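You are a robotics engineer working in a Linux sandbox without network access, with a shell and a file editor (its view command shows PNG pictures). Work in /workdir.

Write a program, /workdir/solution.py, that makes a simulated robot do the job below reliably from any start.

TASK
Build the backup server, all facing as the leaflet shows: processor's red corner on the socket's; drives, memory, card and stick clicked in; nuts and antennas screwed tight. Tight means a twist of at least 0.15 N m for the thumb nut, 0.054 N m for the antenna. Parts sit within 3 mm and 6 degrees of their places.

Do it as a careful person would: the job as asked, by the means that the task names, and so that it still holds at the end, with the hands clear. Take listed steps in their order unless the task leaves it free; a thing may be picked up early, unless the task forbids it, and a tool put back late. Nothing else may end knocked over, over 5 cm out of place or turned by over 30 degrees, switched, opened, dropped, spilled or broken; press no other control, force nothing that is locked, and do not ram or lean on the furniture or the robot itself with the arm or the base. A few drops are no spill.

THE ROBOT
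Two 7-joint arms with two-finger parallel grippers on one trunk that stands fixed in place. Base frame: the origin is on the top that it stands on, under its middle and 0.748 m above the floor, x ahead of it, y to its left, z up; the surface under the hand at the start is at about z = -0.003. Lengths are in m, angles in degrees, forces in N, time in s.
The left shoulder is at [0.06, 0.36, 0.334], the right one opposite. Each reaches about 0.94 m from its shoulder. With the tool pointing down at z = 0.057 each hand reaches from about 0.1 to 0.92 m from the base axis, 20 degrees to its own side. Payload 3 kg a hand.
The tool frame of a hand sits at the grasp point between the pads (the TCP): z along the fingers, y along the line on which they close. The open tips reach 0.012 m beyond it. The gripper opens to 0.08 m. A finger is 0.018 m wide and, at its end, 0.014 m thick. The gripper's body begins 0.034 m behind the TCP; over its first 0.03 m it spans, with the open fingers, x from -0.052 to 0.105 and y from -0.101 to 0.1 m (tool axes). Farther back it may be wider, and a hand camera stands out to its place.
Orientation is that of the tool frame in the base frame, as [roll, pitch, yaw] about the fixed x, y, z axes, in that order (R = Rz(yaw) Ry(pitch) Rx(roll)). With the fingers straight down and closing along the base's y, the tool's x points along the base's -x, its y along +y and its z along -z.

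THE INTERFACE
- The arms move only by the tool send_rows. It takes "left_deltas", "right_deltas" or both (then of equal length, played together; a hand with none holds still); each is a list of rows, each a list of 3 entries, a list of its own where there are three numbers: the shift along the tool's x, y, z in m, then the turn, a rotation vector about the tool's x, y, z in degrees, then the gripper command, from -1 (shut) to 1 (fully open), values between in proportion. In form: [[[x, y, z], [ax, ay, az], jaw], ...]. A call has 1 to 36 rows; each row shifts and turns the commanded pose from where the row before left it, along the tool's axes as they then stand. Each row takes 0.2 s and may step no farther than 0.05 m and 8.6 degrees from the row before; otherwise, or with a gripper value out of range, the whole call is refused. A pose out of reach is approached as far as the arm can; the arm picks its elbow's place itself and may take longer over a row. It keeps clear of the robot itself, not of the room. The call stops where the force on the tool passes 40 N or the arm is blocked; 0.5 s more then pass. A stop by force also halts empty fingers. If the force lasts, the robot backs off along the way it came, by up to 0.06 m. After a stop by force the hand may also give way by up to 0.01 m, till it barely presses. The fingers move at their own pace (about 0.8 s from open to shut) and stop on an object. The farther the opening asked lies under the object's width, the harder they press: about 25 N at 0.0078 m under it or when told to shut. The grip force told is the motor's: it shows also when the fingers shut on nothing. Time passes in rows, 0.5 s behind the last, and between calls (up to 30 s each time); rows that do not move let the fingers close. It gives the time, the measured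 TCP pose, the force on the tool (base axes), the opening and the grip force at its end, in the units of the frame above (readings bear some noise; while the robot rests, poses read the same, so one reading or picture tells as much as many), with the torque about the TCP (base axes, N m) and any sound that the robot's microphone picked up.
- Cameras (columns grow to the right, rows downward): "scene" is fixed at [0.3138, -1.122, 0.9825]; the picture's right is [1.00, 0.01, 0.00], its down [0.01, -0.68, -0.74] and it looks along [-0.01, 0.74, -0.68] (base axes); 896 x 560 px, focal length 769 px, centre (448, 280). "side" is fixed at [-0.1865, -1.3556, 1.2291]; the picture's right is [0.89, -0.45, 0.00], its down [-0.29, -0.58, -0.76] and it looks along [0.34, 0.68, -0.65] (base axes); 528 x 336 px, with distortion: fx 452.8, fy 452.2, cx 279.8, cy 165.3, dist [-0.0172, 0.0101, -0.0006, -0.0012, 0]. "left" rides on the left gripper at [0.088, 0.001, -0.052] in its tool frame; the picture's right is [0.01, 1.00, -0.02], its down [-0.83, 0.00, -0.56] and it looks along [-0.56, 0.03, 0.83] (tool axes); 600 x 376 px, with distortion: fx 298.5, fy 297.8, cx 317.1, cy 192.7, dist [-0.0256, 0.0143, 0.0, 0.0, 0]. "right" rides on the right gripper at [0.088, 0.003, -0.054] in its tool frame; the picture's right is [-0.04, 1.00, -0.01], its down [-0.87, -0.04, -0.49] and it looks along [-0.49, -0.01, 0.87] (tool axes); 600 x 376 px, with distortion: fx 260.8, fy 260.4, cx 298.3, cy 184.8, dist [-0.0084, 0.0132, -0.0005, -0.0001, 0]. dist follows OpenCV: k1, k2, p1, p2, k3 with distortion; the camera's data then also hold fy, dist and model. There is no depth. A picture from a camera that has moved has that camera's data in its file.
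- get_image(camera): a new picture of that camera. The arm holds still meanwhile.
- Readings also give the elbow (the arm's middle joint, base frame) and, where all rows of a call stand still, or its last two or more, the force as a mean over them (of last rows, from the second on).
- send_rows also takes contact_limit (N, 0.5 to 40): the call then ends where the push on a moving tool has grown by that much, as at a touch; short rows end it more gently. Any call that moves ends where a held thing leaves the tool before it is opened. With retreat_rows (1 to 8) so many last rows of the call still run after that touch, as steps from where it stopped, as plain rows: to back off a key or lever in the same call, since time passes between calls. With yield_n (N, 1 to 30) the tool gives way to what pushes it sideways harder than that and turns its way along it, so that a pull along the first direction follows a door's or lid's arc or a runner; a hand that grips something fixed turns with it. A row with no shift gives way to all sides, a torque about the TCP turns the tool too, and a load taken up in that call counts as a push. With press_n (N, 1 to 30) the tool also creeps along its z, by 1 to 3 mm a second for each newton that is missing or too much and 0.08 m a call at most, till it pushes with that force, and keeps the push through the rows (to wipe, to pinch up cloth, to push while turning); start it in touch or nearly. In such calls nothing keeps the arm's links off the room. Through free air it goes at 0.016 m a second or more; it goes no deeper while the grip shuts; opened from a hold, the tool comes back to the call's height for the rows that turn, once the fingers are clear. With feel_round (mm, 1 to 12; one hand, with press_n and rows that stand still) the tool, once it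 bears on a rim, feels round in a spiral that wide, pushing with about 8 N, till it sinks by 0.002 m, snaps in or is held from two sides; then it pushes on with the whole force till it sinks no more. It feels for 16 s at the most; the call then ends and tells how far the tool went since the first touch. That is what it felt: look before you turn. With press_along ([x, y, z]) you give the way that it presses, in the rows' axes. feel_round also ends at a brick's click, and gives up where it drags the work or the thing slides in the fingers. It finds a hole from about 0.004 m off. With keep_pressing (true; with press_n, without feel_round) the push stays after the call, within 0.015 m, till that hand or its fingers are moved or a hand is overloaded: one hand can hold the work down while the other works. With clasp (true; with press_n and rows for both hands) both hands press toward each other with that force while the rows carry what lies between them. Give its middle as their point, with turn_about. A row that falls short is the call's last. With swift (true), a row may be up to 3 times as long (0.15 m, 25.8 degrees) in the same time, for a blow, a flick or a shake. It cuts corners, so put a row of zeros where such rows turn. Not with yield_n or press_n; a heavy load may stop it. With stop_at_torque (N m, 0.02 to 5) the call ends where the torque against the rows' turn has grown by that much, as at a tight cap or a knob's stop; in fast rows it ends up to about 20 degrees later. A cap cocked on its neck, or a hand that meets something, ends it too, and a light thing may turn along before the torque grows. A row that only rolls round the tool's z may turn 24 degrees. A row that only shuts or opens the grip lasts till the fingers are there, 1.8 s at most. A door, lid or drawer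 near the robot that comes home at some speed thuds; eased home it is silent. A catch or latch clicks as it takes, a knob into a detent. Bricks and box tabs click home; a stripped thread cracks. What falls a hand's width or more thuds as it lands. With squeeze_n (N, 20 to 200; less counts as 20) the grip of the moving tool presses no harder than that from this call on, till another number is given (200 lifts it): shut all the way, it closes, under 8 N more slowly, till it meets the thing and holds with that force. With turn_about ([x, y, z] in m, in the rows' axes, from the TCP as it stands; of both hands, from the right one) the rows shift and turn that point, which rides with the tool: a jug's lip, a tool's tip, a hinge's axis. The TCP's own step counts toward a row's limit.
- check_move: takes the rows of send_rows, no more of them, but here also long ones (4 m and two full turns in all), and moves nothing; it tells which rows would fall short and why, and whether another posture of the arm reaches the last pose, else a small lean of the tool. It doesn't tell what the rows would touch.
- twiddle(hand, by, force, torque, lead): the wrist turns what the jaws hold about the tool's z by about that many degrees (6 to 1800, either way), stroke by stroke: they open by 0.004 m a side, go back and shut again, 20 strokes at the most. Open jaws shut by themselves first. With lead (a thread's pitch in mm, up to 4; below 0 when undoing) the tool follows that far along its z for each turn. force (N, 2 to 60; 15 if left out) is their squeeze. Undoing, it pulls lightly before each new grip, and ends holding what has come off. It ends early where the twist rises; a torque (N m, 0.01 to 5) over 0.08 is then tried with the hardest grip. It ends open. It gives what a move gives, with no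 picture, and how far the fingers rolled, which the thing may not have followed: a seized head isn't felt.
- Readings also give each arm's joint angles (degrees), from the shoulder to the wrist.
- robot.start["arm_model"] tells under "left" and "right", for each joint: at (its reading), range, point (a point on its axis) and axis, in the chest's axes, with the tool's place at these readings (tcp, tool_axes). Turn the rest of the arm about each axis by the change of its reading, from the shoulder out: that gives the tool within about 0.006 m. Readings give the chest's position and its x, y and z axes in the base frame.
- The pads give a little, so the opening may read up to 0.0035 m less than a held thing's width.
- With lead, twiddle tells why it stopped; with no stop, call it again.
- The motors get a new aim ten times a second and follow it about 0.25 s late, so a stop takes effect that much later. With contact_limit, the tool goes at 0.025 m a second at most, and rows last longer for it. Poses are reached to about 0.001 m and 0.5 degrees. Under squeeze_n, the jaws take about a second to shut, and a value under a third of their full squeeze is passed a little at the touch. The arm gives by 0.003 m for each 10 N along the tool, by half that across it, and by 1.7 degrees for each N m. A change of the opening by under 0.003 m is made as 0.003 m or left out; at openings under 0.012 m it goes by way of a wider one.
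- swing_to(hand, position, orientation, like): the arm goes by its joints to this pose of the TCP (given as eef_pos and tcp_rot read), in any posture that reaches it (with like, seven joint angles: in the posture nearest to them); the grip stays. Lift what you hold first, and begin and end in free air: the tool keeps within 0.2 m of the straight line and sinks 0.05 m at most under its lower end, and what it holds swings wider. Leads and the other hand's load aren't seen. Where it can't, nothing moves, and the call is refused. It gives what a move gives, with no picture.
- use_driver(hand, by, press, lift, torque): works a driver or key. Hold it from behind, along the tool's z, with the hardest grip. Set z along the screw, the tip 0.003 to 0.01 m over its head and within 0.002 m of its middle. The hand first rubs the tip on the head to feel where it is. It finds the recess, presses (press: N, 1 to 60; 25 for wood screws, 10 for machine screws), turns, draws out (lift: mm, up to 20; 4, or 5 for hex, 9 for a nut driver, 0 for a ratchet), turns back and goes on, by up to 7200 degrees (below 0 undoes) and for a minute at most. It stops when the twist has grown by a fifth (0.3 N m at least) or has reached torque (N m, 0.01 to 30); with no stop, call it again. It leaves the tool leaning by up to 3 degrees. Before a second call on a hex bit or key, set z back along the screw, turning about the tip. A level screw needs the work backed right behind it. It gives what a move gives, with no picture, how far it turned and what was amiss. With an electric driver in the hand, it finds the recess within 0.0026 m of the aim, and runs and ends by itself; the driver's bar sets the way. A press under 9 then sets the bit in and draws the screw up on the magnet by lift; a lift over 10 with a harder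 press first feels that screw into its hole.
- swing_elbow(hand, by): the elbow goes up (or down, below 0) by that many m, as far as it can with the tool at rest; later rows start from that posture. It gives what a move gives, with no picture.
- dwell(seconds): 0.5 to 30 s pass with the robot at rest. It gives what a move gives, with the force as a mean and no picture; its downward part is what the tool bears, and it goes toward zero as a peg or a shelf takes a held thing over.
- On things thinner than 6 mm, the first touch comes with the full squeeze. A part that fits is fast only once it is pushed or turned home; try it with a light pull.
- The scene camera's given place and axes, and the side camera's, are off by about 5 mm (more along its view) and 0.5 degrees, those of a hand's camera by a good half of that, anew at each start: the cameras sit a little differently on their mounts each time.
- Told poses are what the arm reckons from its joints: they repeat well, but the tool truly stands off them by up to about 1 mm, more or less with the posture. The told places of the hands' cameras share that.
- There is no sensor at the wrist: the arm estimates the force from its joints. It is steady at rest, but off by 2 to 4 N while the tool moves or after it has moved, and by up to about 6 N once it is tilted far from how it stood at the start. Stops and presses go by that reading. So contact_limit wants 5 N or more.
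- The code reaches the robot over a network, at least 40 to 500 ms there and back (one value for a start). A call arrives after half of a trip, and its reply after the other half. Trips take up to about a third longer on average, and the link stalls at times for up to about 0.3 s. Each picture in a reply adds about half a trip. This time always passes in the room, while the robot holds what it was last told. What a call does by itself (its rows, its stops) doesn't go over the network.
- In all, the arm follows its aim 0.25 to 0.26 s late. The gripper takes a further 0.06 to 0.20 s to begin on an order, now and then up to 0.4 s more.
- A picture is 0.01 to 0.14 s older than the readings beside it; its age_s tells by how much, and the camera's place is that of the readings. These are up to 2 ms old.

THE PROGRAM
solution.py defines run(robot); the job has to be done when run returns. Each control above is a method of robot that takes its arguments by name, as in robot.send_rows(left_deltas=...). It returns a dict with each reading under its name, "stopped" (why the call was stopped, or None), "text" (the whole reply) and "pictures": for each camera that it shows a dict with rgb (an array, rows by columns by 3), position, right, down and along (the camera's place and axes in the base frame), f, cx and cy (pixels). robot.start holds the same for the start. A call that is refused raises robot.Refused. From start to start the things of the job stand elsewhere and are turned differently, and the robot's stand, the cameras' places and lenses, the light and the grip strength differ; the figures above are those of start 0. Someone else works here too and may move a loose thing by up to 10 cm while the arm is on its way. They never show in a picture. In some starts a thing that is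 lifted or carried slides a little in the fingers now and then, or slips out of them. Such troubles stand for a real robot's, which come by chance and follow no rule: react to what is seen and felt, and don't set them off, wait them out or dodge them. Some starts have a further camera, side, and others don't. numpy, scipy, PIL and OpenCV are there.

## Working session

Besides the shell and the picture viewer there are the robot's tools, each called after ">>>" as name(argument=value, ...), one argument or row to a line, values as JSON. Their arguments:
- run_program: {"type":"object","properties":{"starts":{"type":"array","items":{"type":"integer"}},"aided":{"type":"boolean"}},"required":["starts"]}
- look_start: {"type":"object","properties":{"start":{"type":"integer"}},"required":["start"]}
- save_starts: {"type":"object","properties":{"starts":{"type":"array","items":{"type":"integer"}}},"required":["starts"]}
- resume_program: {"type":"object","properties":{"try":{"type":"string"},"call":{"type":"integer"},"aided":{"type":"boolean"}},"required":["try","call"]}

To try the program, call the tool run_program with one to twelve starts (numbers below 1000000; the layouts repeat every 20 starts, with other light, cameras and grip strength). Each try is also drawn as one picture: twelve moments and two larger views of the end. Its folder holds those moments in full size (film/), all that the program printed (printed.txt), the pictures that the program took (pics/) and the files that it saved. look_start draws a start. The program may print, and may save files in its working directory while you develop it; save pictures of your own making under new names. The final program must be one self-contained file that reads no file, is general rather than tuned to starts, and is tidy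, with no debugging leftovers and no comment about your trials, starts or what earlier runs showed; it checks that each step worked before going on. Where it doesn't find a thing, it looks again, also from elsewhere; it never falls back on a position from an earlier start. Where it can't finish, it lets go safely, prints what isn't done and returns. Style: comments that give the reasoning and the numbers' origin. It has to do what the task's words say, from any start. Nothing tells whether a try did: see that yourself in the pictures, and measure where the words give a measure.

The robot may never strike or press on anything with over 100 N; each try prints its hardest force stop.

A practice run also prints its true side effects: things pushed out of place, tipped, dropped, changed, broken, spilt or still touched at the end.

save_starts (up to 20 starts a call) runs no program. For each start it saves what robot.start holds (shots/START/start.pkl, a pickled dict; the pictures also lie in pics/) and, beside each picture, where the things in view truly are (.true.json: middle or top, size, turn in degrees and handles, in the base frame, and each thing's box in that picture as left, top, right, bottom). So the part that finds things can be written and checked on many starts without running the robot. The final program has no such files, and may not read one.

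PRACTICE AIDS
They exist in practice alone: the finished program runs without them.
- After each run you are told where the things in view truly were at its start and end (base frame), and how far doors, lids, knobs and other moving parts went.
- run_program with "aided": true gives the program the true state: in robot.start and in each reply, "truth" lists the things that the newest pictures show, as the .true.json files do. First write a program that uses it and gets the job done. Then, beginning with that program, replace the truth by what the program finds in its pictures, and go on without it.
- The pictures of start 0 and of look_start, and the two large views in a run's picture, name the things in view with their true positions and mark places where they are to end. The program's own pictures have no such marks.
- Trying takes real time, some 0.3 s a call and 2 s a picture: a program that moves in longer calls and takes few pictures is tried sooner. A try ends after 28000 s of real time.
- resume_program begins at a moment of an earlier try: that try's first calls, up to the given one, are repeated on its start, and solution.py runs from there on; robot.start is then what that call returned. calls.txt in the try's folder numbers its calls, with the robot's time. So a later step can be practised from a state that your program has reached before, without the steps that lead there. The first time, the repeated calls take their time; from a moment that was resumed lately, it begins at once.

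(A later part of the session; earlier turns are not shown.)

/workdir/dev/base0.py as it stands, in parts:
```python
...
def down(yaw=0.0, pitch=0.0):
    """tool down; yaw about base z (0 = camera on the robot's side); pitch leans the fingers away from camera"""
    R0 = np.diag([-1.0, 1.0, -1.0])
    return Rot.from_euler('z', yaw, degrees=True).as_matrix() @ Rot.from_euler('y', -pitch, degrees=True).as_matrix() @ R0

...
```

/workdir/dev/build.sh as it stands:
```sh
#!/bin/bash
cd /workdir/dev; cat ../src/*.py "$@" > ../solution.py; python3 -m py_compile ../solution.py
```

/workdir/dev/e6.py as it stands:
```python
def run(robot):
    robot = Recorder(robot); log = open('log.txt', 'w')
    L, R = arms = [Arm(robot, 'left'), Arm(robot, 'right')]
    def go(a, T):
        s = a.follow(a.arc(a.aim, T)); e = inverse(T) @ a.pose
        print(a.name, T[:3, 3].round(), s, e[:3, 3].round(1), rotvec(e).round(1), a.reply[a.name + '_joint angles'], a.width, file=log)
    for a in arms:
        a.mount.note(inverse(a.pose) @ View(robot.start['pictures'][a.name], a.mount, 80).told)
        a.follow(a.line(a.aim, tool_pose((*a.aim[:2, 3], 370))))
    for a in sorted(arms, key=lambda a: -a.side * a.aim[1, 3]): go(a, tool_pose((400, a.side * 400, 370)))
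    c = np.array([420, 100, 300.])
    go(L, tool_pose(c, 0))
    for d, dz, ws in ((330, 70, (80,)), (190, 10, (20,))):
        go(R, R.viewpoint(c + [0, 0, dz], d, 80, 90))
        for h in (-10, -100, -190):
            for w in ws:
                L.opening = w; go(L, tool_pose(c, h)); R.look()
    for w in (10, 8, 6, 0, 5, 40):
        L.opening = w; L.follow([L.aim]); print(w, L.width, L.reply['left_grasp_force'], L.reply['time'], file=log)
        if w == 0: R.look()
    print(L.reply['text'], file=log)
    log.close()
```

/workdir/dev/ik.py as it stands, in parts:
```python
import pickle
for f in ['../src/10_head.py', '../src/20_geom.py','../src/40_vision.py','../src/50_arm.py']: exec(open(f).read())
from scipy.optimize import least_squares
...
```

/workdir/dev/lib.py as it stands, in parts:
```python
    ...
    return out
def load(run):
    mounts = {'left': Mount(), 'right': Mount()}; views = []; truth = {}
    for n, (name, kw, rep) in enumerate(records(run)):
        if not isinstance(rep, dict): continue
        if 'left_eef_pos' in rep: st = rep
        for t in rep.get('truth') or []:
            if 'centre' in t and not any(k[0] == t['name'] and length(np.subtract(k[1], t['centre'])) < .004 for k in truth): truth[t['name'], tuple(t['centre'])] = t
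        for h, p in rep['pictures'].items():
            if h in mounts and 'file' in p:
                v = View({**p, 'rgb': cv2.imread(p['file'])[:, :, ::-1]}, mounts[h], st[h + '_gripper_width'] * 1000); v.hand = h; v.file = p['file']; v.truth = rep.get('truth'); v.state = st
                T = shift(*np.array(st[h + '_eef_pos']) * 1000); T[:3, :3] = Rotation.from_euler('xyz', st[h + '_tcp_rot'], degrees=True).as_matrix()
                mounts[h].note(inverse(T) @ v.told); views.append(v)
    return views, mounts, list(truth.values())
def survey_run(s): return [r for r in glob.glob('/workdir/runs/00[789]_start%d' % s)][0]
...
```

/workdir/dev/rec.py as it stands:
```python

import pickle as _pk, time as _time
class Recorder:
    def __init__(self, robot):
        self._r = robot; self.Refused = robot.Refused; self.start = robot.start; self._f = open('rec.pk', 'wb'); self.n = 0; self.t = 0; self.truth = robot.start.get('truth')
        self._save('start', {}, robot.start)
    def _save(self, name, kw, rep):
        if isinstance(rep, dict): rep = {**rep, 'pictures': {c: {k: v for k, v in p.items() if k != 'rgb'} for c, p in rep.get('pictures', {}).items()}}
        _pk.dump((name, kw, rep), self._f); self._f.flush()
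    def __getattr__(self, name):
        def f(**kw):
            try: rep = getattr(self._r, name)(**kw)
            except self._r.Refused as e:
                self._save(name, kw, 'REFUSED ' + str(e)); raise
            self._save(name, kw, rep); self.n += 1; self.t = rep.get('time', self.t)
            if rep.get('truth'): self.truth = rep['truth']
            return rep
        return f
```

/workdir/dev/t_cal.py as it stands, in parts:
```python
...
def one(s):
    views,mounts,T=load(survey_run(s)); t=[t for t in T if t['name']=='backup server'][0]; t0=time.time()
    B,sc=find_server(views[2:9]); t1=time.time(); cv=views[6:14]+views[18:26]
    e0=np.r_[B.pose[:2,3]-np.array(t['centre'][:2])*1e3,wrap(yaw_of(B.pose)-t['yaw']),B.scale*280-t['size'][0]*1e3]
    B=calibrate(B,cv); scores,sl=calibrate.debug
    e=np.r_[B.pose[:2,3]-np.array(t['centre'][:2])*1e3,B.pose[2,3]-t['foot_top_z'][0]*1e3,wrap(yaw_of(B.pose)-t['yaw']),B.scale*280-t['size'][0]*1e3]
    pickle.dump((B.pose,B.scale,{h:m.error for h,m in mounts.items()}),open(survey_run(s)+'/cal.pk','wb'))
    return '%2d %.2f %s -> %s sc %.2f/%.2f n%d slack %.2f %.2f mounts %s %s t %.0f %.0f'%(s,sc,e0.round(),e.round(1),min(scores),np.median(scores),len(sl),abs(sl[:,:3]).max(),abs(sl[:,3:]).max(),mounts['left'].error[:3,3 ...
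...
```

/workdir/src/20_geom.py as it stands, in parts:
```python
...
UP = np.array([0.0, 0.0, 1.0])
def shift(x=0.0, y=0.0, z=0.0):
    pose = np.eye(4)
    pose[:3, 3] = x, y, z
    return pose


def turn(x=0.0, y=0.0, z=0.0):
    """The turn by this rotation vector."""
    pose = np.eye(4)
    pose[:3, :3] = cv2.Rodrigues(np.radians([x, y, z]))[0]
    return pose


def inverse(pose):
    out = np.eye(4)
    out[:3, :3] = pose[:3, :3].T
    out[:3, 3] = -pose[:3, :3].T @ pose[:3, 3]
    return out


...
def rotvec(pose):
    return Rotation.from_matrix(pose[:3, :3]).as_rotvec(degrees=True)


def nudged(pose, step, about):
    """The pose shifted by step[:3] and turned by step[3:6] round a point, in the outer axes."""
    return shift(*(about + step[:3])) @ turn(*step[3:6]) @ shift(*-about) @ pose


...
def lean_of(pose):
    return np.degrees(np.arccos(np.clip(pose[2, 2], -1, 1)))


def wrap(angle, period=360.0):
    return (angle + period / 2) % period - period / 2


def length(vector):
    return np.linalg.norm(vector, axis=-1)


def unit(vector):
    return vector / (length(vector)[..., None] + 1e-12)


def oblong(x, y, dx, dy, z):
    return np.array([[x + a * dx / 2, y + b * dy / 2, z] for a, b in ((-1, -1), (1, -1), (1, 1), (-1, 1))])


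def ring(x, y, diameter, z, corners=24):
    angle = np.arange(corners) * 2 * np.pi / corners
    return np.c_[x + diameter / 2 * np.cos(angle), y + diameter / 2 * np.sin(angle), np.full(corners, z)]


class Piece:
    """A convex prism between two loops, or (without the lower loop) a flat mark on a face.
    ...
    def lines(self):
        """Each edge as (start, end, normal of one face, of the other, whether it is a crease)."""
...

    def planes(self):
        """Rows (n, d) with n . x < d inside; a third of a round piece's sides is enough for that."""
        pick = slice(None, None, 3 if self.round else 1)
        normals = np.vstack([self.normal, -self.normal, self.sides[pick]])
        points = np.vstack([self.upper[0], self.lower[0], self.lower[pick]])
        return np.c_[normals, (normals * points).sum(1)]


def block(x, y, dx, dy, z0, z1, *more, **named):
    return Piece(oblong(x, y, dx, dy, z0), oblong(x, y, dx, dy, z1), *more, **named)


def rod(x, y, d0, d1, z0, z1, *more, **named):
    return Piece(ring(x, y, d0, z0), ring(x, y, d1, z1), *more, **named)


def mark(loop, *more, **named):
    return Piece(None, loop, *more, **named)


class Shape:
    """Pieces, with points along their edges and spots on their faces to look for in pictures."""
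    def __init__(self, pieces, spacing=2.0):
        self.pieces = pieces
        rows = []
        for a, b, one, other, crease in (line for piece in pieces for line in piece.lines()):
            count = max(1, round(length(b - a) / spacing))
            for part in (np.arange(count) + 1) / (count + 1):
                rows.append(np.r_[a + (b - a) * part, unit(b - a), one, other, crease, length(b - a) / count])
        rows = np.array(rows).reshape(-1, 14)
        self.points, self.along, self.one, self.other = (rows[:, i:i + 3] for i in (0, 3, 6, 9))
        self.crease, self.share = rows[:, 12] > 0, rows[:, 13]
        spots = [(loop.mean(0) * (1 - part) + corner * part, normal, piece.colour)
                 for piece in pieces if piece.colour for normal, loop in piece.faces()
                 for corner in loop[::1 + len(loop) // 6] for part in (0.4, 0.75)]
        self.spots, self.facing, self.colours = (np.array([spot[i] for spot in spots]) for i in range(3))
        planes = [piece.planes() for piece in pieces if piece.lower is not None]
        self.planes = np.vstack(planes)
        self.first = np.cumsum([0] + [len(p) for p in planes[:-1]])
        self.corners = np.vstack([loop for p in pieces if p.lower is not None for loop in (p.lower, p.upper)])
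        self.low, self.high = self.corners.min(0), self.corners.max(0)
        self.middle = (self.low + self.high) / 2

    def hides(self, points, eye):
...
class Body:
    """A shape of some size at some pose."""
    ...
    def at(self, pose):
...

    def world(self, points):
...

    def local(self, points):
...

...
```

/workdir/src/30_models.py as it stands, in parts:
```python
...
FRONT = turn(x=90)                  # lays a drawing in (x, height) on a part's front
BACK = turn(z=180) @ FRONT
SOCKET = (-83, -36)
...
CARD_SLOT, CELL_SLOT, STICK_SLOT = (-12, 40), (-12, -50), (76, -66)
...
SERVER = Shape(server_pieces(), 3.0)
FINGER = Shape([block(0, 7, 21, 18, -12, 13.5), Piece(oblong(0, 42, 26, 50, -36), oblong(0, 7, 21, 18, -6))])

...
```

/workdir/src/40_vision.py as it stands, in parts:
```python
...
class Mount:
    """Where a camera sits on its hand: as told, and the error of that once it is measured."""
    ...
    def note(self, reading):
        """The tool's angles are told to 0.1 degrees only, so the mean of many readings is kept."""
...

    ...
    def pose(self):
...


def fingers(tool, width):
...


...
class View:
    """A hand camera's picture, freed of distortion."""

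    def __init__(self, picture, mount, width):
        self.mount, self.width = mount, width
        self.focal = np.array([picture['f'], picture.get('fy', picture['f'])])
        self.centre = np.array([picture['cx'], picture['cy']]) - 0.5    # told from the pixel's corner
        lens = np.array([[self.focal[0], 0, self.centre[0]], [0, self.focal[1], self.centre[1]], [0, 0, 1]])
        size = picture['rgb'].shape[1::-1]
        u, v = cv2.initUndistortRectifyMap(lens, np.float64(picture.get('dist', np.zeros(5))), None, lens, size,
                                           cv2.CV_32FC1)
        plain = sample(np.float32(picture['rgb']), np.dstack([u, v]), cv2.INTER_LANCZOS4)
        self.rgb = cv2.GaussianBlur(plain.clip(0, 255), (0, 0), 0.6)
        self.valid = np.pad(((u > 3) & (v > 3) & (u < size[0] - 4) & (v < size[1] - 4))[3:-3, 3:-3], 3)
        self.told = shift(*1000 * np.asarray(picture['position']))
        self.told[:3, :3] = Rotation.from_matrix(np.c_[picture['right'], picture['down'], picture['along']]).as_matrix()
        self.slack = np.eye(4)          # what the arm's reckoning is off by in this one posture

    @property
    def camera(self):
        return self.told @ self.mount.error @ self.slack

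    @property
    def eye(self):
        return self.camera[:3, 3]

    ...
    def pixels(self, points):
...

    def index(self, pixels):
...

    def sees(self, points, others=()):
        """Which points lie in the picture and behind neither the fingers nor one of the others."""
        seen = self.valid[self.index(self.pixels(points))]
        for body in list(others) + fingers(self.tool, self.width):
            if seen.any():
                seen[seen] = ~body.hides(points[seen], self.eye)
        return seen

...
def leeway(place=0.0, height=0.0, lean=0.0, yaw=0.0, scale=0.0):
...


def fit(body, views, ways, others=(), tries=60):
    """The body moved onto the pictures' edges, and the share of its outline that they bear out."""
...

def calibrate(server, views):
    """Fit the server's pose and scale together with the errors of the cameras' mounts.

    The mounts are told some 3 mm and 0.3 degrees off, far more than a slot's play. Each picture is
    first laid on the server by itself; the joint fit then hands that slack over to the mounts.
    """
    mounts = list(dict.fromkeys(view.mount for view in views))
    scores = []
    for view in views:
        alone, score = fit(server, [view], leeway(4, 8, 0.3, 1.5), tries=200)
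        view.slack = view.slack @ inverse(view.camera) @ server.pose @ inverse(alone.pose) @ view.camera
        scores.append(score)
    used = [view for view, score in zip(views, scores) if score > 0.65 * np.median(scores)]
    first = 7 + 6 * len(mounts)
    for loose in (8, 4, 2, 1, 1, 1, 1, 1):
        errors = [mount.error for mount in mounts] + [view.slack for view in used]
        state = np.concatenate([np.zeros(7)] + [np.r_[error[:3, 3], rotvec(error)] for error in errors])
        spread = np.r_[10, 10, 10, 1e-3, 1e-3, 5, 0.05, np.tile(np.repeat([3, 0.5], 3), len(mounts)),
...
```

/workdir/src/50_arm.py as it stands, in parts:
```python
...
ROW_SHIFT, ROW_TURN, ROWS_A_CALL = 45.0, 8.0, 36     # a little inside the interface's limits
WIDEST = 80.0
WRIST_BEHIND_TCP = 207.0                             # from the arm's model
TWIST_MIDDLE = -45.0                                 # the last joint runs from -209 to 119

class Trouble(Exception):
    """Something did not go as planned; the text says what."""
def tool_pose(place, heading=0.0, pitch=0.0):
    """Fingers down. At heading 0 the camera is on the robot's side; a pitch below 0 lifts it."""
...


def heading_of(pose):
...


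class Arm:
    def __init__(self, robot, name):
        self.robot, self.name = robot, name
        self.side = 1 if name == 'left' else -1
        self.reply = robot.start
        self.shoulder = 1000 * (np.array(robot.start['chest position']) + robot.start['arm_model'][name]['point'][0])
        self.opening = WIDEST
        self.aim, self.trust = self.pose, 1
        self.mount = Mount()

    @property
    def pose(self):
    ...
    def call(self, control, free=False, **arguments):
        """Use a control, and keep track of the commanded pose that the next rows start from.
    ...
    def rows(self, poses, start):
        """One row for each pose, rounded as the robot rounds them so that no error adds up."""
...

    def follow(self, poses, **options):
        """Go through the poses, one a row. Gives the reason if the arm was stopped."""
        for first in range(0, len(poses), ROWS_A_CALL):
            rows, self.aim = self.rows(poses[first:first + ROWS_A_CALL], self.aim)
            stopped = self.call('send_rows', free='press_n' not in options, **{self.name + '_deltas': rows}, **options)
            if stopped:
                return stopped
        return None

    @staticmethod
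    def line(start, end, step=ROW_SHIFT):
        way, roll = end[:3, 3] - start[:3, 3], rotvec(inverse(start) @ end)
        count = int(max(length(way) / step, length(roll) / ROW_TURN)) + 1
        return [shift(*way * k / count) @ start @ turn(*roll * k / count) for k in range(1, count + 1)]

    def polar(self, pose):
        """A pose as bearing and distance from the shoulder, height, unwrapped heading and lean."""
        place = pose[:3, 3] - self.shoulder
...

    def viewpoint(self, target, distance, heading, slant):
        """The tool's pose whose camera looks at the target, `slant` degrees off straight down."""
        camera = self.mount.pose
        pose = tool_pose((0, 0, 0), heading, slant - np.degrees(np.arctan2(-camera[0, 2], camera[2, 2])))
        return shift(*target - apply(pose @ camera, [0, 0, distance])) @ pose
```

View /workdir/v/a.png

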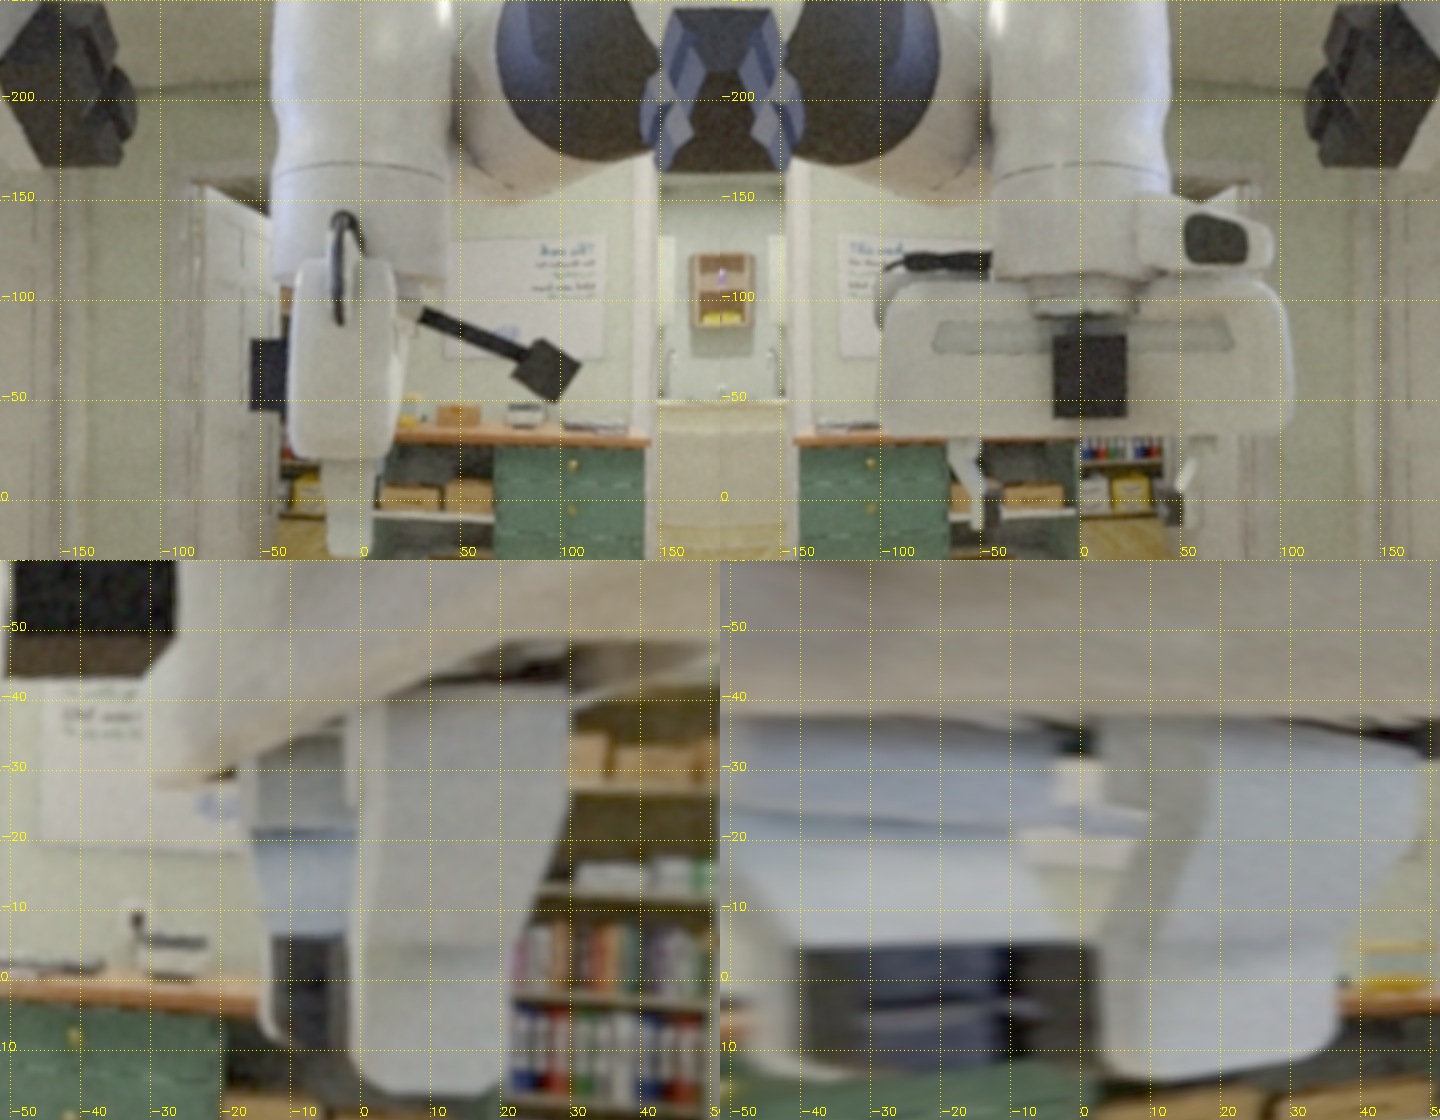

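```bash
cd /workdir/dev
python3 - <<'E'
s=open('../src/20_geom.py').read()
s=s.replace('''        self.low, self.high = self.corners''','''        self.frame = np.vstack([piece.frame() for piece in pieces if piece.lower is not None])
        self.low, self.high = self.corners''')
s=s.replace('''        self.middle = (self.low + self.high) / 2
''','''        self.middle, self.radius = (self.low + self.high) / 2, length(self.high - self.low) / 2

    def distance(self, points):
        """How far the nearest of the points is outside (at most a little more than that)."""
        outside = points @ self.planes[:, :3].T - self.planes[:, 3]
        return np.maximum.reduceat(outside, self.first, axis=1).min()
''')
s=s.replace('''    def planes(self):''','''    def frame(self):
        """Points at most 6 mm apart on all edges: two convex pieces cannot meet between them."""
        lower, upper = (loop[::3 if self.round else 1] for loop in (self.lower, self.upper))
        ends = zip(np.vstack([lower, upper, lower]), np.vstack([np.roll(lower, 1, 0), np.roll(upper, 1, 0), upper]))
        return np.vstack([np.linspace(a, b, int(length(b - a) / 6) + 1, endpoint=False) for a, b in ends])

    def planes(self):''')
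s+='''
    def gap(self, other):
        """The free room between two bodies; beyond 30 mm only roughly."""
        rough = length(self.middle - other.middle) - self.shape.radius * self.scale - other.shape.radius * other.scale
        if rough > 30:
            return rough
        return min(a.shape.distance(a.local(b.world(b.shape.frame))) * a.scale for a, b in ((self, other), (other, self)))
'''
open('../src/20_geom.py','w').write(s)
s=open('../src/30_models.py').read()
a=s.index('FINGER = ')
s=s[:a]+'''

class Kind:
    """A sort of part.

    Its bottom ends at height `floor` over each of `places` on the server, turned by `yaw`, and
    first meets its seat at height `rim`. The fingertips go down to `tips` over its bottom and close
    on `width`. It looks the same after a turn by `period`, and is fixed by 'rest', 'click' or by
    screwing it to a twist in N m.
    """

    def __init__(self, name, shape, places, yaw, floor, rim, tips, width, period, fixing):
        self.name, self.shape, self.places, self.yaw, self.floor, self.rim = name, shape, places, yaw, floor, rim
        self.tips, self.width, self.period, self.fixing = tips, width, period, fixing
        self.round = period < 180


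PROCESSOR = Kind('processor', Shape([
    block(0, 0, 37.5, 37.5, 0, 2, edges='b'), block(0, 0, 35, 35, 2, 5.5, 'steel', 't'),
    mark([(-17, -17, 5.5), (-5, -17, 5.5), (-17, -5, 5.5)], 'red')]),
    [SOCKET], yaw=0, floor=23, rim=26.5, tips=0.3, width=37.5, period=360, fixing='rest')
MEMORY = Kind('memory module', Shape([
    block(0, 0, 68, 3, 8, 32, 'teal', 'ts'), block(0, 0, 68, 3, 0, 8, edges=''),
    *(mark(oblong(x, 19.8, 12.2, 14.5, 1.6), 'black', at=face) for x in (-24, -8, 8, 24) for face in (FRONT, BACK))], 3),
    MEMORY_SLOTS, yaw=0, floor=19, rim=29, tips=15, width=3, period=180, fixing='click')
CARD = Kind('network card', Shape([
    block(0, 0, 54, 3, 9, 48, 'red', 'ts'), block(0, 0, 54, 3, 0, 9, edges=''),
    block(0, 27, 25.5, 23, 1.5, 4, 'steel', at=FRONT)]),
    [CARD_SLOT], yaw=90, floor=19, rim=29, tips=30, width=3, period=360, fixing='click')
CELL = Kind('coin cell', Shape([rod(0, 10, 20, 20, -1.6, 1.6, 'steel', at=FRONT)]),
    [CELL_SLOT], yaw=90, floor=19, rim=28, tips=10.5, width=3.2, period=180, fixing='click')
HEAT_SINK = Kind('heat sink', Shape([
    block(0, 0, 88, 48, 0, 4, 'steel'), *(mark(ring(x, 0, 6.8, 4, 12)) for x in (-36, 36)),
    *(block(4.8 * k, 0, 2, 48, 4, 28, edges='ts' if abs(k) == 5 else 't') for k in range(-5, 6))], 4),
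    [SOCKET], yaw=0, floor=28.5, rim=80, tips=8, width=48, period=180, fixing='rest')
FAN = Kind('cooling fan', Shape([
    block(0, 0, 88, 50, 0, 12, 'black'), mark(ring(0, 0, 44.4, 12)), mark(ring(0, 0, 18, 11.6), 'steel'),
    *(mark(ring(x, 0, 7, 12, 12)) for x in (-36, 36))], 3),
    [SOCKET], yaw=0, floor=56.5, rim=80, tips=2.5, width=50, period=180, fixing='rest')
NUT = Kind('thumb nut', Shape([
    rod(0, 0, 22, 22, 4, 16, 'brass'), rod(0, 0, 12, 12, 0, 4, 'brass', 'sb'), mark(ring(0, 0, 5.5, 16, 12))]),
    STUDS, yaw=0, floor=68.5, rim=80, tips=4, width=22, period=30, fixing=0.15)
ANTENNA = Kind('antenna', Shape([rod(0, 0, 12, 8, 14, 100, 'black', 'ts'), rod(0, 0, 12, 12, 0, 14, edges='')], 4),
    POSTS, yaw=0, floor=28, rim=39, tips=78, width=9, period=30, fixing=0.054)
STICK = Kind('boot stick', Shape([block(0, 0, 17.2, 7.4, 13, 51.5, 'yellow'), block(0, 0, 12, 4.5, 0, 13, edges='')]),
    [STICK_SLOT], yaw=0, floor=20, rim=32, tips=38, width=8, period=180, fixing='click')
DRIVE = Kind('hard drive', Shape([
    block(0, 0, 70, 9.5, 12, 100, 'steel', 'ts'), block(0, 0, 70, 9.5, 0, 12, edges=''),
    mark(oblong(0, 68, 58, 48, 4.8), 'orange', at=FRONT)], 3),
    BAYS, yaw=90, floor=19, rim=56, tips=85, width=9.5, period=360, fixing='click')
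LEAFLET_ORDER = [PROCESSOR, MEMORY, CARD, CELL, HEAT_SINK, FAN, NUT, ANTENNA, STICK, DRIVE]

# The hand in the tool's frame (a finger from its pad outwards), and its camera in its own.
TIP = 12
FINGER = Shape([block(0, 7, 18, 14, -6, TIP), Piece(oblong(0, 20, 21, 12, -22), oblong(0, 10, 18, 8, -6)),
                block(0, 16, 21, 20, -36, -22)])
PALM = Shape([Piece(oblong(0, 0, 62, 206, -105), oblong(0, 0, 38, 200, -34)), block(-36, 0, 32, 34, -82, -42),
              rod(0, 0, 96, 96, -270, -105), block(0, 0, 40, 190, -150, -105)])
CAMERA = Shape([block(0, 0, 28, 28, -26, 2), block(0, 45, 10, 62, -20, -8)])
'''
open('../src/30_models.py','w').write(s)
s=open('../src/40_vision.py').read()
s=s.replace('''        self.slack = np.eye(4)          # what the arm's reckoning is off by in this one posture
''','''        self.slack = np.eye(4)          # what the arm's reckoning is off by in this one posture
        mount.note(inverse(tool) @ self.told)
        covered = np.zeros(self.valid.shape, np.uint8)
        for finger in fingers(self.tool, width):
            for corners in finger.world(FINGER.corners).reshape(-1, 8, 3):
                cv2.fillConvexPoly(covered, cv2.convexHull(np.int32(self.pixels(corners).clip(-5e3, 5e3))), 1)
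        self.valid &= cv2.dilate(covered, np.ones((11, 11), np.uint8)) == 0
''').replace('''mount, width):
        self.mount, self.width = mount, width''','''mount, tool, width):
        self.mount = mount''').replace('''behind neither the fingers nor one of the others''','''behind none of the others''').replace('list(others) + fingers(self.tool, self.width)','others').replace('freed of distortion.','freed of distortion; what the fingers cover is not valid.')
s=s.replace('def calibrate(server, views):','def calibrate(server, views, ways):').replace('leeway(4, 8, 0.3, 1.5)','ways')
open('../src/40_vision.py','w').write(s)
s=open('lib.py').read()
s=s.replace("""                v = View({**p, 'rgb': cv2.imread(p['file'])[:, :, ::-1]}, mounts[h], st[h + '_gripper_width'] * 1000); v.hand = h; v.file = p['file']; v.truth = rep.get('truth'); v.state = st
""","").replace("mounts[h].note(inverse(T) @ v.told); views","v = View({**p, 'rgb': cv2.imread(p['file'])[:, :, ::-1]}, mounts[h], T, st[h + '_gripper_width'] * 1000); v.hand = h; v.file = p['file']; v.truth = rep.get('truth'); v.state = st; v.n = n; views")
s=s.replace("def load(run):\n    mounts = {'left': Mount(), 'right': Mount()}; views = []; truth = {}\n","def load(run, cal=False, only=None):\n    mounts = {'left': Mount(), 'right': Mount()}; views = []; truth = {}\n    if cal:\n        P, S, M = pickle.load(open(run + '/cal.pk', 'rb'))[:3]; load.server = Body(SERVER, P, S)\n        for h in M: mounts[h].error = M[h]\n").replace("if h in mounts and 'file' in p:","if h in mounts and 'file' in p and (only is None or n in only or len(mounts[h].readings) < 12):").replace("    return views, mounts, list","    return [v for v in views if only is None or v.n in only], mounts, list")
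open('lib.py','w').write(s)
s=open('t_cal.py').read().replace('B=calibrate(B,cv);','B=calibrate(calibrate(B,cv,leeway(4,8,.3,1.5)),cv,leeway(.7,1,.1,.2));'); open('t_cal.py','w').write(s)

s=open('../src/50_arm.py').read()
a=s.index('    def follow(')
s=s[:a]+'''    def follow(self, poses, step=ROW_SHIFT, **options):
        """Go through the poses on straight lines. Gives the reason if the arm was stopped."""
        poses = [pose for a, b in zip([self.aim] + poses, poses) for pose in line(a, b, step)]
        for first in range(0, len(poses), ROWS_A_CALL):
            rows, self.aim = self.rows(poses[first:first + ROWS_A_CALL], self.aim)
            stopped = self.call('send_rows', free='press_n' not in options, **{self.name + '_deltas': rows}, **options)
            if stopped:
                return stopped
        return None

    def move(self, poses, step=ROW_SHIFT, **options):
        stopped = self.follow(poses, step, **options)
        if stopped:
            raise Trouble(stopped)

    def set_jaws(self, opening, **options):
        self.opening = min(opening, WIDEST)
        self.follow([self.aim], **options)

    def polar(self, pose):
        """A pose as bearing and distance from the shoulder, height, unwrapped heading and lean."""
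        place, wrist = pose[:3, 3] - self.shoulder, self.wrist(pose)
        middle = np.degrees(np.arctan2(wrist[1], wrist[0])) + self.side * TWIST_MIDDLE
        heading = middle + wrap(heading_of(pose) - middle)
        lean = rotvec(pose @ inverse(tool_pose(place, heading)))
        return np.r_[np.arctan2(place[1], place[0]), length(place[:2]), pose[2, 3], heading, lean]

    def wrist(self, pose):
        return (pose[:3, 3] - WRIST_BEHIND_TCP * pose[:3, 2] - self.shoulder)[:2]

    def twist(self, pose):
        """About how far the last joint is from the middle of its range."""
        return wrap(heading_of(pose) - np.degrees(np.arctan2(*self.wrist(pose)[::-1])) - self.side * TWIST_MIDDLE)

    def strain(self, pose):
        """How far the wrist would have to go outwards (or inwards, below 0) for an easy reach."""
        distance = length(self.wrist(pose))
        return np.clip(distance, *EASY_REACH) - distance

    def eased(self, pose, part=1.0):
        """The pose with the tool leant about the TCP so that the wrist is in easy reach."""
        lean = part * np.degrees(np.arcsin(np.clip(self.strain(pose) / WRIST_BEHIND_TCP, -0.7, 0.7)))
        return nudged(pose, np.r_[0, 0, 0, lean * np.cross(UP, np.r_[unit(self.wrist(pose)), 0])], pose[:3, 3])

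    def route(self, start, end, height):
        """Up to that height, round the shoulder (turning as the last joint allows), and down."""
        a, b = self.polar(start), self.polar(end)
        corners = [a, np.r_[a[:2], height, a[3:]], np.r_[b[:2], height, b[3:]], b]
        poses = []
        for one, other in zip(corners, corners[1:]):
            change = other - one
            way = length([change[0] * max(a[1], b[1]), change[1], change[2]])
            count = int(np.ceil(max(way / ROW_SHIFT, length(change[3:]) / ROW_TURN) * 1.02 - 1e-3))
            for bearing, distance, z, heading, *lean in np.linspace(one, other, count + 1)[1:]:
                place = np.r_[self.shoulder[:2] + distance * np.array([np.cos(bearing), np.sin(bearing)]), z]
                away = min(length(place - pose[:3, 3]) for pose in (start, end))
                poses.append(self.eased(shift(*place) @ turn(*lean) @ tool_pose((0, 0, 0), heading), min(away / 60, 1)))
        return poses or [end]

    def reaches(self, poses):
        """Whether the arm can go through the poses from where it is."""
        picked = [poses[i] for i in sorted(set(np.linspace(len(poses) - 1, 0, ROWS_A_CALL).round().astype(int)))]
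        reply = self.robot.check_move(**{self.name + '_deltas': self.rows(picked, self.aim)[0]})
        return 'fall short' not in reply['text']

    def hand(self, pose, opening):
        return [Body(PALM, pose), Body(CAMERA, pose @ self.mount.pose)] + fingers(pose, opening)

    def look(self):
        return View(self.robot.get_image(camera=self.name)['pictures'][self.name], self.mount, self.pose, self.width)

'''+s[s.index('    def viewpoint('):]
s=s.replace('''class Arm:''','''def line(start, end, step=ROW_SHIFT):
    way, roll = end[:3, 3] - start[:3, 3], rotvec(inverse(start) @ end)
    count = int(max(length(way) / step, length(roll) / ROW_TURN)) + 1
    return [shift(*way * k / count) @ start @ turn(*roll * k / count) for k in range(1, count + 1)]


class Arm:''').replace('''        self.mount = Mount()
''','''        self.mount = Mount()
        self.look()                                     # tells where the camera sits
''').replace('TWIST_MIDDLE = ','''EASY_REACH = (320.0, 765.0)                          # of the wrist; the elbow ends at 300 and 800
TWIST_MIDDLE = ''')
open('../src/50_arm.py','w').write(s)
E
python3 t_cal.py | sed 's/mounts.*//; s/\[.*sc//' | tr -s ' \n' ' '; python3 - <<'E'
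import json
j=json.load(open('/workdir/shots/0/pics/000_scene.true.json')); j=j if isinstance(j,list) else j['things']
for t in j:
    if t['name'] not in ('hard drive','thumb nut','antenna','memory module'): print(t['name'],end='; ')
print([t for t in j if 'leaf' in t['name']])
E
```

```text
 0 0.88 0.64/0.78 n16 slack 0.27 0.07 1 0.84 0.78/0.83 n16 slack 0.19 0.06 2 0.89 0.61/0.76 n16 slack 0.42 0.12 3 0.88 0.68/0.79 n16 slack 0.25 0.11 4 0.91 0.62/0.77 n16 slack 0.46 0.06 5 0.87 0.68/0.78 n16 slack 0.38 0.06 6 0.93 0.76/0.80 n16 slack 0.51 0.11 7 0.93 0.73/0.76 n16 slack 0.25 0.07 8 0.86 0.57/0.69 n16 slack 0.30 0.08 9 0.89 0.65/0.72 n16 slack 0.54 0.11 10 0.88 0.63/0.72 n16 slack 0.31 0.07 11 0.84 0.56/0.72 n16 slack 0.49 0.07 12 0.92 0.68/0.74 n16 slack 0.44 0.08 13 0.86 0.65/0.77 n16 slack 0.23 0.06 14 0.87 0.56/0.76 n16 slack 0.43 0.12 15 0.89 0.57/0.77 n16 slack 0.45 0.08 16 0.89 0.65/0.75 n16 slack 0.27 0.04 17 0.87 0.55/0.75 n16 slack 0.27 0.06 18 0.87 0.68/0.75 n16 slack 0.38 0.08 19 0.90 0.70/0.77 n16 slack 0.37 0.06 backup server; processor; heat sink; cooling fan; network card; boot stick; []
```

```bash
cd /workdir/dev && cat > e7.py <<'E'
import traceback
np.set_printoptions(precision=2, suppress=True, linewidth=200)
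LOG = open('log.txt', 'w')
def log(*a): print(*a, file=LOG, flush=True)
def six(T): return np.r_[T[:3, 3], rotvec(T)].round(1)
def spun(T, angle): return nudged(T, np.r_[0, 0, 0, 0, 0, angle], T[:3, 3])
class Part:
    def __init__(self, kind, body): self.kind, self.body, self.place = kind, body, None
class Job:
    def __init__(self, robot):
        self.robot = robot; self.arms = [Arm(robot, 'left'), Arm(robot, 'right')]; self.parts = []; self.truth = {}; self.server = None
    def look(self, arm):
        v = arm.look()
        for t in self.robot.truth:
            if not any(k[0] == t['name'] and length(np.subtract(k[1], t['centre'])) < .004 for k in self.truth): self.truth[t['name'], tuple(t['centre'])] = t
        return v
    def bodies(self, but=None): return [p.body for p in self.parts if p is not but] + ([self.server] if self.server else [])
    def room(self, arm, pose, opening, but=None, held=None):
        mine = arm.hand(pose, opening) + ([but.body.at(pose @ held)] if held is not None else [])
        return min([a.gap(b) for a in mine for b in self.bodies(but)] + [99])
    def way(self, arm, a, b, but=None, held=None):
        for h in max(a[2, 3], b[2, 3]) + np.arange(0, 300, 30):
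            r = arm.route(a, b, h)
            if all(self.room(arm, p, arm.opening, but, held) > 12 for p in r if p[2, 3] > h - 1): break
        return r
    def go(self, arm, T, but=None, held=None): arm.move(self.way(arm, arm.aim, T, but, held))
    def home(self, arm): return tool_pose((300, arm.side * 660, 330), arm.side * 40)
    def park(self, arm):
        if length((arm.aim - self.home(arm))[:3, 3]) > 20: self.go(arm, self.home(arm))
    def survey(self):
        t = [t for t in self.robot.start['truth'] if t['name'] == 'backup server'][0]; c = np.array(t['centre']) * 1000; c[2] = 20; views = []
        for a in self.arms: a.move([tool_pose((*a.aim[:2, 3], 330))])
        for a in sorted(self.arms, key=lambda a: -a.side * a.aim[1, 3]): self.park(a)
        for a in self.arms:
            self.go(a, a.viewpoint(np.array([380, a.side * 330, 0]), 400, 0, 5)); self.look(a)
            az = np.degrees(np.arctan2(*(c - a.shoulder)[1::-1]))
            for tw, sl, d in ((0, 0, 290), (75, 20, 270), (-10, 38, 250), (-90, 20, 270), (-175, 40, 250)):
                self.go(a, a.viewpoint(c, d, az + a.side * tw, sl)); views.append(self.look(a))
            self.park(a)
        B = Body(SERVER, shift(c[0], c[1], -4) @ turn(z=t['yaw']), t['size'][0] / .28)
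        self.server = B = calibrate(calibrate(B, views, leeway(4, 8, .3, 1.5)), views, leeway(.7, 1, .1, .2))
        _pk.dump((B.pose, B.scale, {a.name: a.mount.error for a in self.arms}), open('cal.pk', 'wb')); log('server', six(B.pose), B.scale)
        for t in self.truth.values():
            for k in LEAFLET_ORDER:
                if k.name == t['name'] and t['tilt'] < 20:
                    self.parts.append(Part(k, Body(k.shape, shift(t['centre'][0] * 1e3, t['centre'][1] * 1e3, t['foot_top_z'][0] * 1e3) @ turn(z=t['yaw'] + k.yaw), B.scale)))
    def seat(self, kind, place, angle, z=None): return self.server.pose @ shift(*np.r_[place, kind.floor if z is None else z] * self.server.scale) @ turn(z=kind.yaw + angle)
    def plan(self, part, place):
        k = part.kind; S = self.server.scale; options = []; opening = min(k.width * S + 10, 80)
        for arm, g, pitch in itertools.product(self.arms, range(0, 360, min(k.period, 180)), (0, -10, 10, -20, 20, -30, 30) if k.width < 10 and not k.round else (0,)):
            grip = tool_pose((0, 0, k.tips * S + TIP * np.cos(np.radians(pitch)) + 7 * abs(np.sin(np.radians(pitch)))), g, pitch); take = part.body.pose @ grip
            if not -40 < arm.strain(take) < 110: continue
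            r1 = self.room(arm, take, opening, part)
            for angle in range(0, 360, k.period):
                put = self.seat(k, place, angle) @ grip
                cost = abs(pitch) + sum(abs(arm.strain(p)) + max(0, abs(arm.twist(p)) - 120) + abs(arm.twist(p)) * .03 + length(arm.wrist(p)) * .01 for p in (take, put))
                options.append((cost + 10 * max(0, 5 - r1), arm, grip, angle, take, put, r1))
        options = sorted(options, key=lambda o: o[0])[:40]
        options = sorted([(o[0] + 20 * max(0, 3 - r), *o[1:], r) for o in options for r in [self.room(o[1], o[5], k.width * S + 4, part)]], key=lambda o: o[0])
        for cost, arm, grip, angle, take, put, r1, r2 in options[:16]:
            for o in self.arms:
                if o is not arm: self.park(o)
            ok = arm.reaches(arm.route(arm.aim, take, max(arm.aim[2, 3], 200)) + arm.route(take, put, 230))
            log(' option', round(cost), arm.name, 'lean', round(180 - lean_of(take)), 'strain', round(arm.strain(take)), round(arm.strain(put)), 'twist', round(arm.twist(take)), round(arm.twist(put)), 'room', round(r1, 1), round(r2, 1), ok)
            if ok: return arm, grip, angle, opening
        raise Trouble('no reach')
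    def true(self, part):
        t = min([t for t in self.robot.truth if t['name'] == part.kind.name], key=lambda t: length(np.array(t['centre']) * 1e3 - part.body.middle), default=None)
        return t and ((np.array(t['centre']) * 1e3 - part.body.middle).round(1), 'foot', round((t['foot_top_z'][0] * 1e3 - self.server.pose[2, 3]) / self.server.scale, 1), 'tilt', t['tilt'])
    def do(self, part, place):
        k = part.kind; S = self.server.scale; log('==', k.name, self.robot.n)
        arm, grip, angle, opening = self.plan(part, place); arm.opening = 80; take = part.body.pose @ grip; views = []
        for a in (-60 * np.sign(arm.twist(take)), 0):
            for h in range(50, 200, 15):
                T = arm.eased(shift(z=h) @ spun(take, a))
                if self.room(arm, T, 80) > 15: break
            self.go(arm, T); views.append(self.look(arm))
        old = part.body; part.body, sc = fit(part.body, views, leeway(1.5, 1, 1.5 if k.width < 10 else .1, 1.5), self.bodies(part)); log(' fit', six(inverse(old.pose) @ part.body.pose), round(sc, 2))
        take = part.body.pose @ grip; arm.set_jaws(opening); arm.move([shift(z=25) @ take]); arm.move([take], 10); log(' at', six(inverse(take) @ arm.pose)); self.look(arm)
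        held = inverse(arm.pose) @ part.body.pose
        arm.set_jaws(0); log(' width', arm.width, arm.reply[arm.name + '_grasp_force'], arm.force, six(inverse(take) @ arm.pose))
        y = held[:3, 1] * np.sign(held[1, 1])
        held = nudged(held, np.r_[0, 0, 0, np.degrees(np.cross(y, [0, 1, 0]))], np.zeros(3)); held[1, 3] = 0
        arm.move([shift(z=16) @ arm.aim], 5); self.look(arm)
        goal = lambda z: self.seat(k, place, angle, z) @ inverse(held)
        self.go(arm, goal(k.rim + 12), part, held); v = self.look(arm); part.body = part.body.at(v.tool @ held)
        old = self.server; self.server, sc = fit(self.server, [v], leeway(1, 1, 0, .3), [p.body for p in self.parts]); log(' server', six(inverse(old.pose) @ self.server.pose), round(sc, 2), 'true held', self.true(part), arm.width)
        arm.move([goal(k.rim + 2)]); rel = lambda: six(inverse(self.seat(k, place, 0)) @ arm.pose @ held @ turn(z=-angle)); log(' over', rel())
        def show(n): log('', n, rel(), arm.force, [l for l in arm.reply['text'].split('\n') if not l.startswith(('left_', 'right_', 'chest', 'stops so', 'left joints', 'right joints'))])
        stopped = arm.follow([goal(k.floor - 3)], 2, contact_limit=6); show('down')
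        if rel()[2] > (k.rim - k.floor) * S - 2:
            arm.follow([arm.aim], press_n=10, feel_round=2, press_along=(-arm.aim[2, :3]).tolist()); show('feel')
        if k.fixing == 'click' or k is PROCESSOR:
            arm.follow([arm.aim] * 12, press_n=28 if k.fixing == 'click' else 8, press_along=(-arm.aim[2, :3]).tolist()); show('press')
        if k.round:
            for i in range(3):
                arm.call('twiddle', hand=arm.name, by=1800, torque=k.fixing * 1.35, lead=1); show('twiddle')
                if arm.reply['stopped']: break
        self.look(arm)
        arm.set_jaws(k.width * S + 5); arm.move([shift(z=25) @ arm.aim], 8); arm.opening = 80; arm.move([arm.eased(shift(z=25) @ arm.aim)]); views = [self.look(arm)]
        part.body = part.body.at(self.seat(k, place, angle)); part.place = place
        self.go(arm, spun(arm.aim, -70 * np.sign(arm.twist(arm.aim)))); views.append(self.look(arm))
        b, sc = fit(part.body, views, leeway(.5, 3, 1, .5), self.bodies(part)); log(' seated', six(inverse(part.body.pose) @ b.pose), round(sc, 2), 'true', self.true(part))
def run(robot):
    job = Job(Recorder(robot)); job.survey()
    for k in LEAFLET_ORDER:
        for part, place in zip([p for p in job.parts if p.kind is k], k.places):
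            try: job.do(part, place)
            except Exception:
                log(traceback.format_exc()[-400:])
                for a in job.arms:
                    if a.aim[2, 3] < 200: a.set_jaws(a.width + 6); a.follow([shift(z=60) @ a.aim])
    for a in job.arms: job.park(a)
E
./build.sh rec.py e7.py
```

```text
(no output)
```

>>> run_program(
  starts=[7],
  aided=true,
)

```text
start 7: the program ran to its end; ended at 676 s after 385 calls; force stops 1, the hardest at 40 N; side effects: none; picture: runs/012_start7/film.png
truly, at the start (base frame, m): backup server middle [0.31, 0.006, 0.037], turned -99.0 degrees; coin cell middle [0.274, 0.273, 0.013], turned -4.0 degrees; processor middle [0.334, 0.233, 0.015], turned 14.0 degrees; heat sink middle [0.405, 0.369, 0.017], turned -93.0 degrees; cooling fan middle [0.499, 0.365, 0.009], turned -93.0 degrees; hard drive middle [0.24, -0.247, 0.055], turned -4.0 degrees; hard drive middle [0.27, -0.271, 0.055], turned 8.0 degrees; hard drive middle [0.344, -0.255, 0.055], turned -4.0 degrees; hard drive middle [0.375, -0.252, 0.055], turned 3.0 degrees; memory module middle [0.283, 0.381, 0.019], turned 95.0 degrees; memory module middle [0.342, 0.371, 0.019], turned 87.0 degrees; network card middle [0.234, -0.378, 0.028], turned 176.0 degrees; boot stick middle [0.322, -0.387, 0.03], turned 99.0 degrees; thumb nut middle [0.463, 0.231, 0.011], turned 105.0 degrees; antenna middle [0.465, -0.248, 0.055], turned -49.0 degrees; thumb nut middle [0.436, 0.211, 0.011], turned 104.0 degrees
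truly, at the end (base frame, m): backup server middle [0.312, 0.007, 0.037], turned -100.0 degrees; coin cell middle [0.262, 0.028, 0.027], turned -100.0 degrees; processor middle [0.29, 0.098, 0.021], turned -100.0 degrees; heat sink middle [0.29, 0.099, 0.039], turned -99.0 degrees; cooling fan middle [0.29, 0.099, 0.06], turned -100.0 degrees; hard drive middle [0.24, -0.247, 0.055], turned -4.0 degrees; hard drive middle [0.298, -0.056, 0.069], turned -99.0 degrees; hard drive middle [0.293, -0.085, 0.069], turned -100.0 degrees; hard drive middle [0.288, -0.114, 0.069], turned -99.0 degrees; memory module middle [0.382, 0.083, 0.033], turned 81.0 degrees; memory module middle [0.351, 0.088, 0.033], turned 80.0 degrees; network card middle [0.234, -0.378, 0.028], turned 176.0 degrees; boot stick middle [0.231, -0.06, 0.043], turned 81.0 degrees; thumb nut middle [0.296, 0.135, 0.079], turned 57.0 degrees; antenna middle [0.376, -0.042, 0.078], turned 15.0 degrees; thumb nut middle [0.27, 0.044, 0.026], turned 113.0 degrees
```

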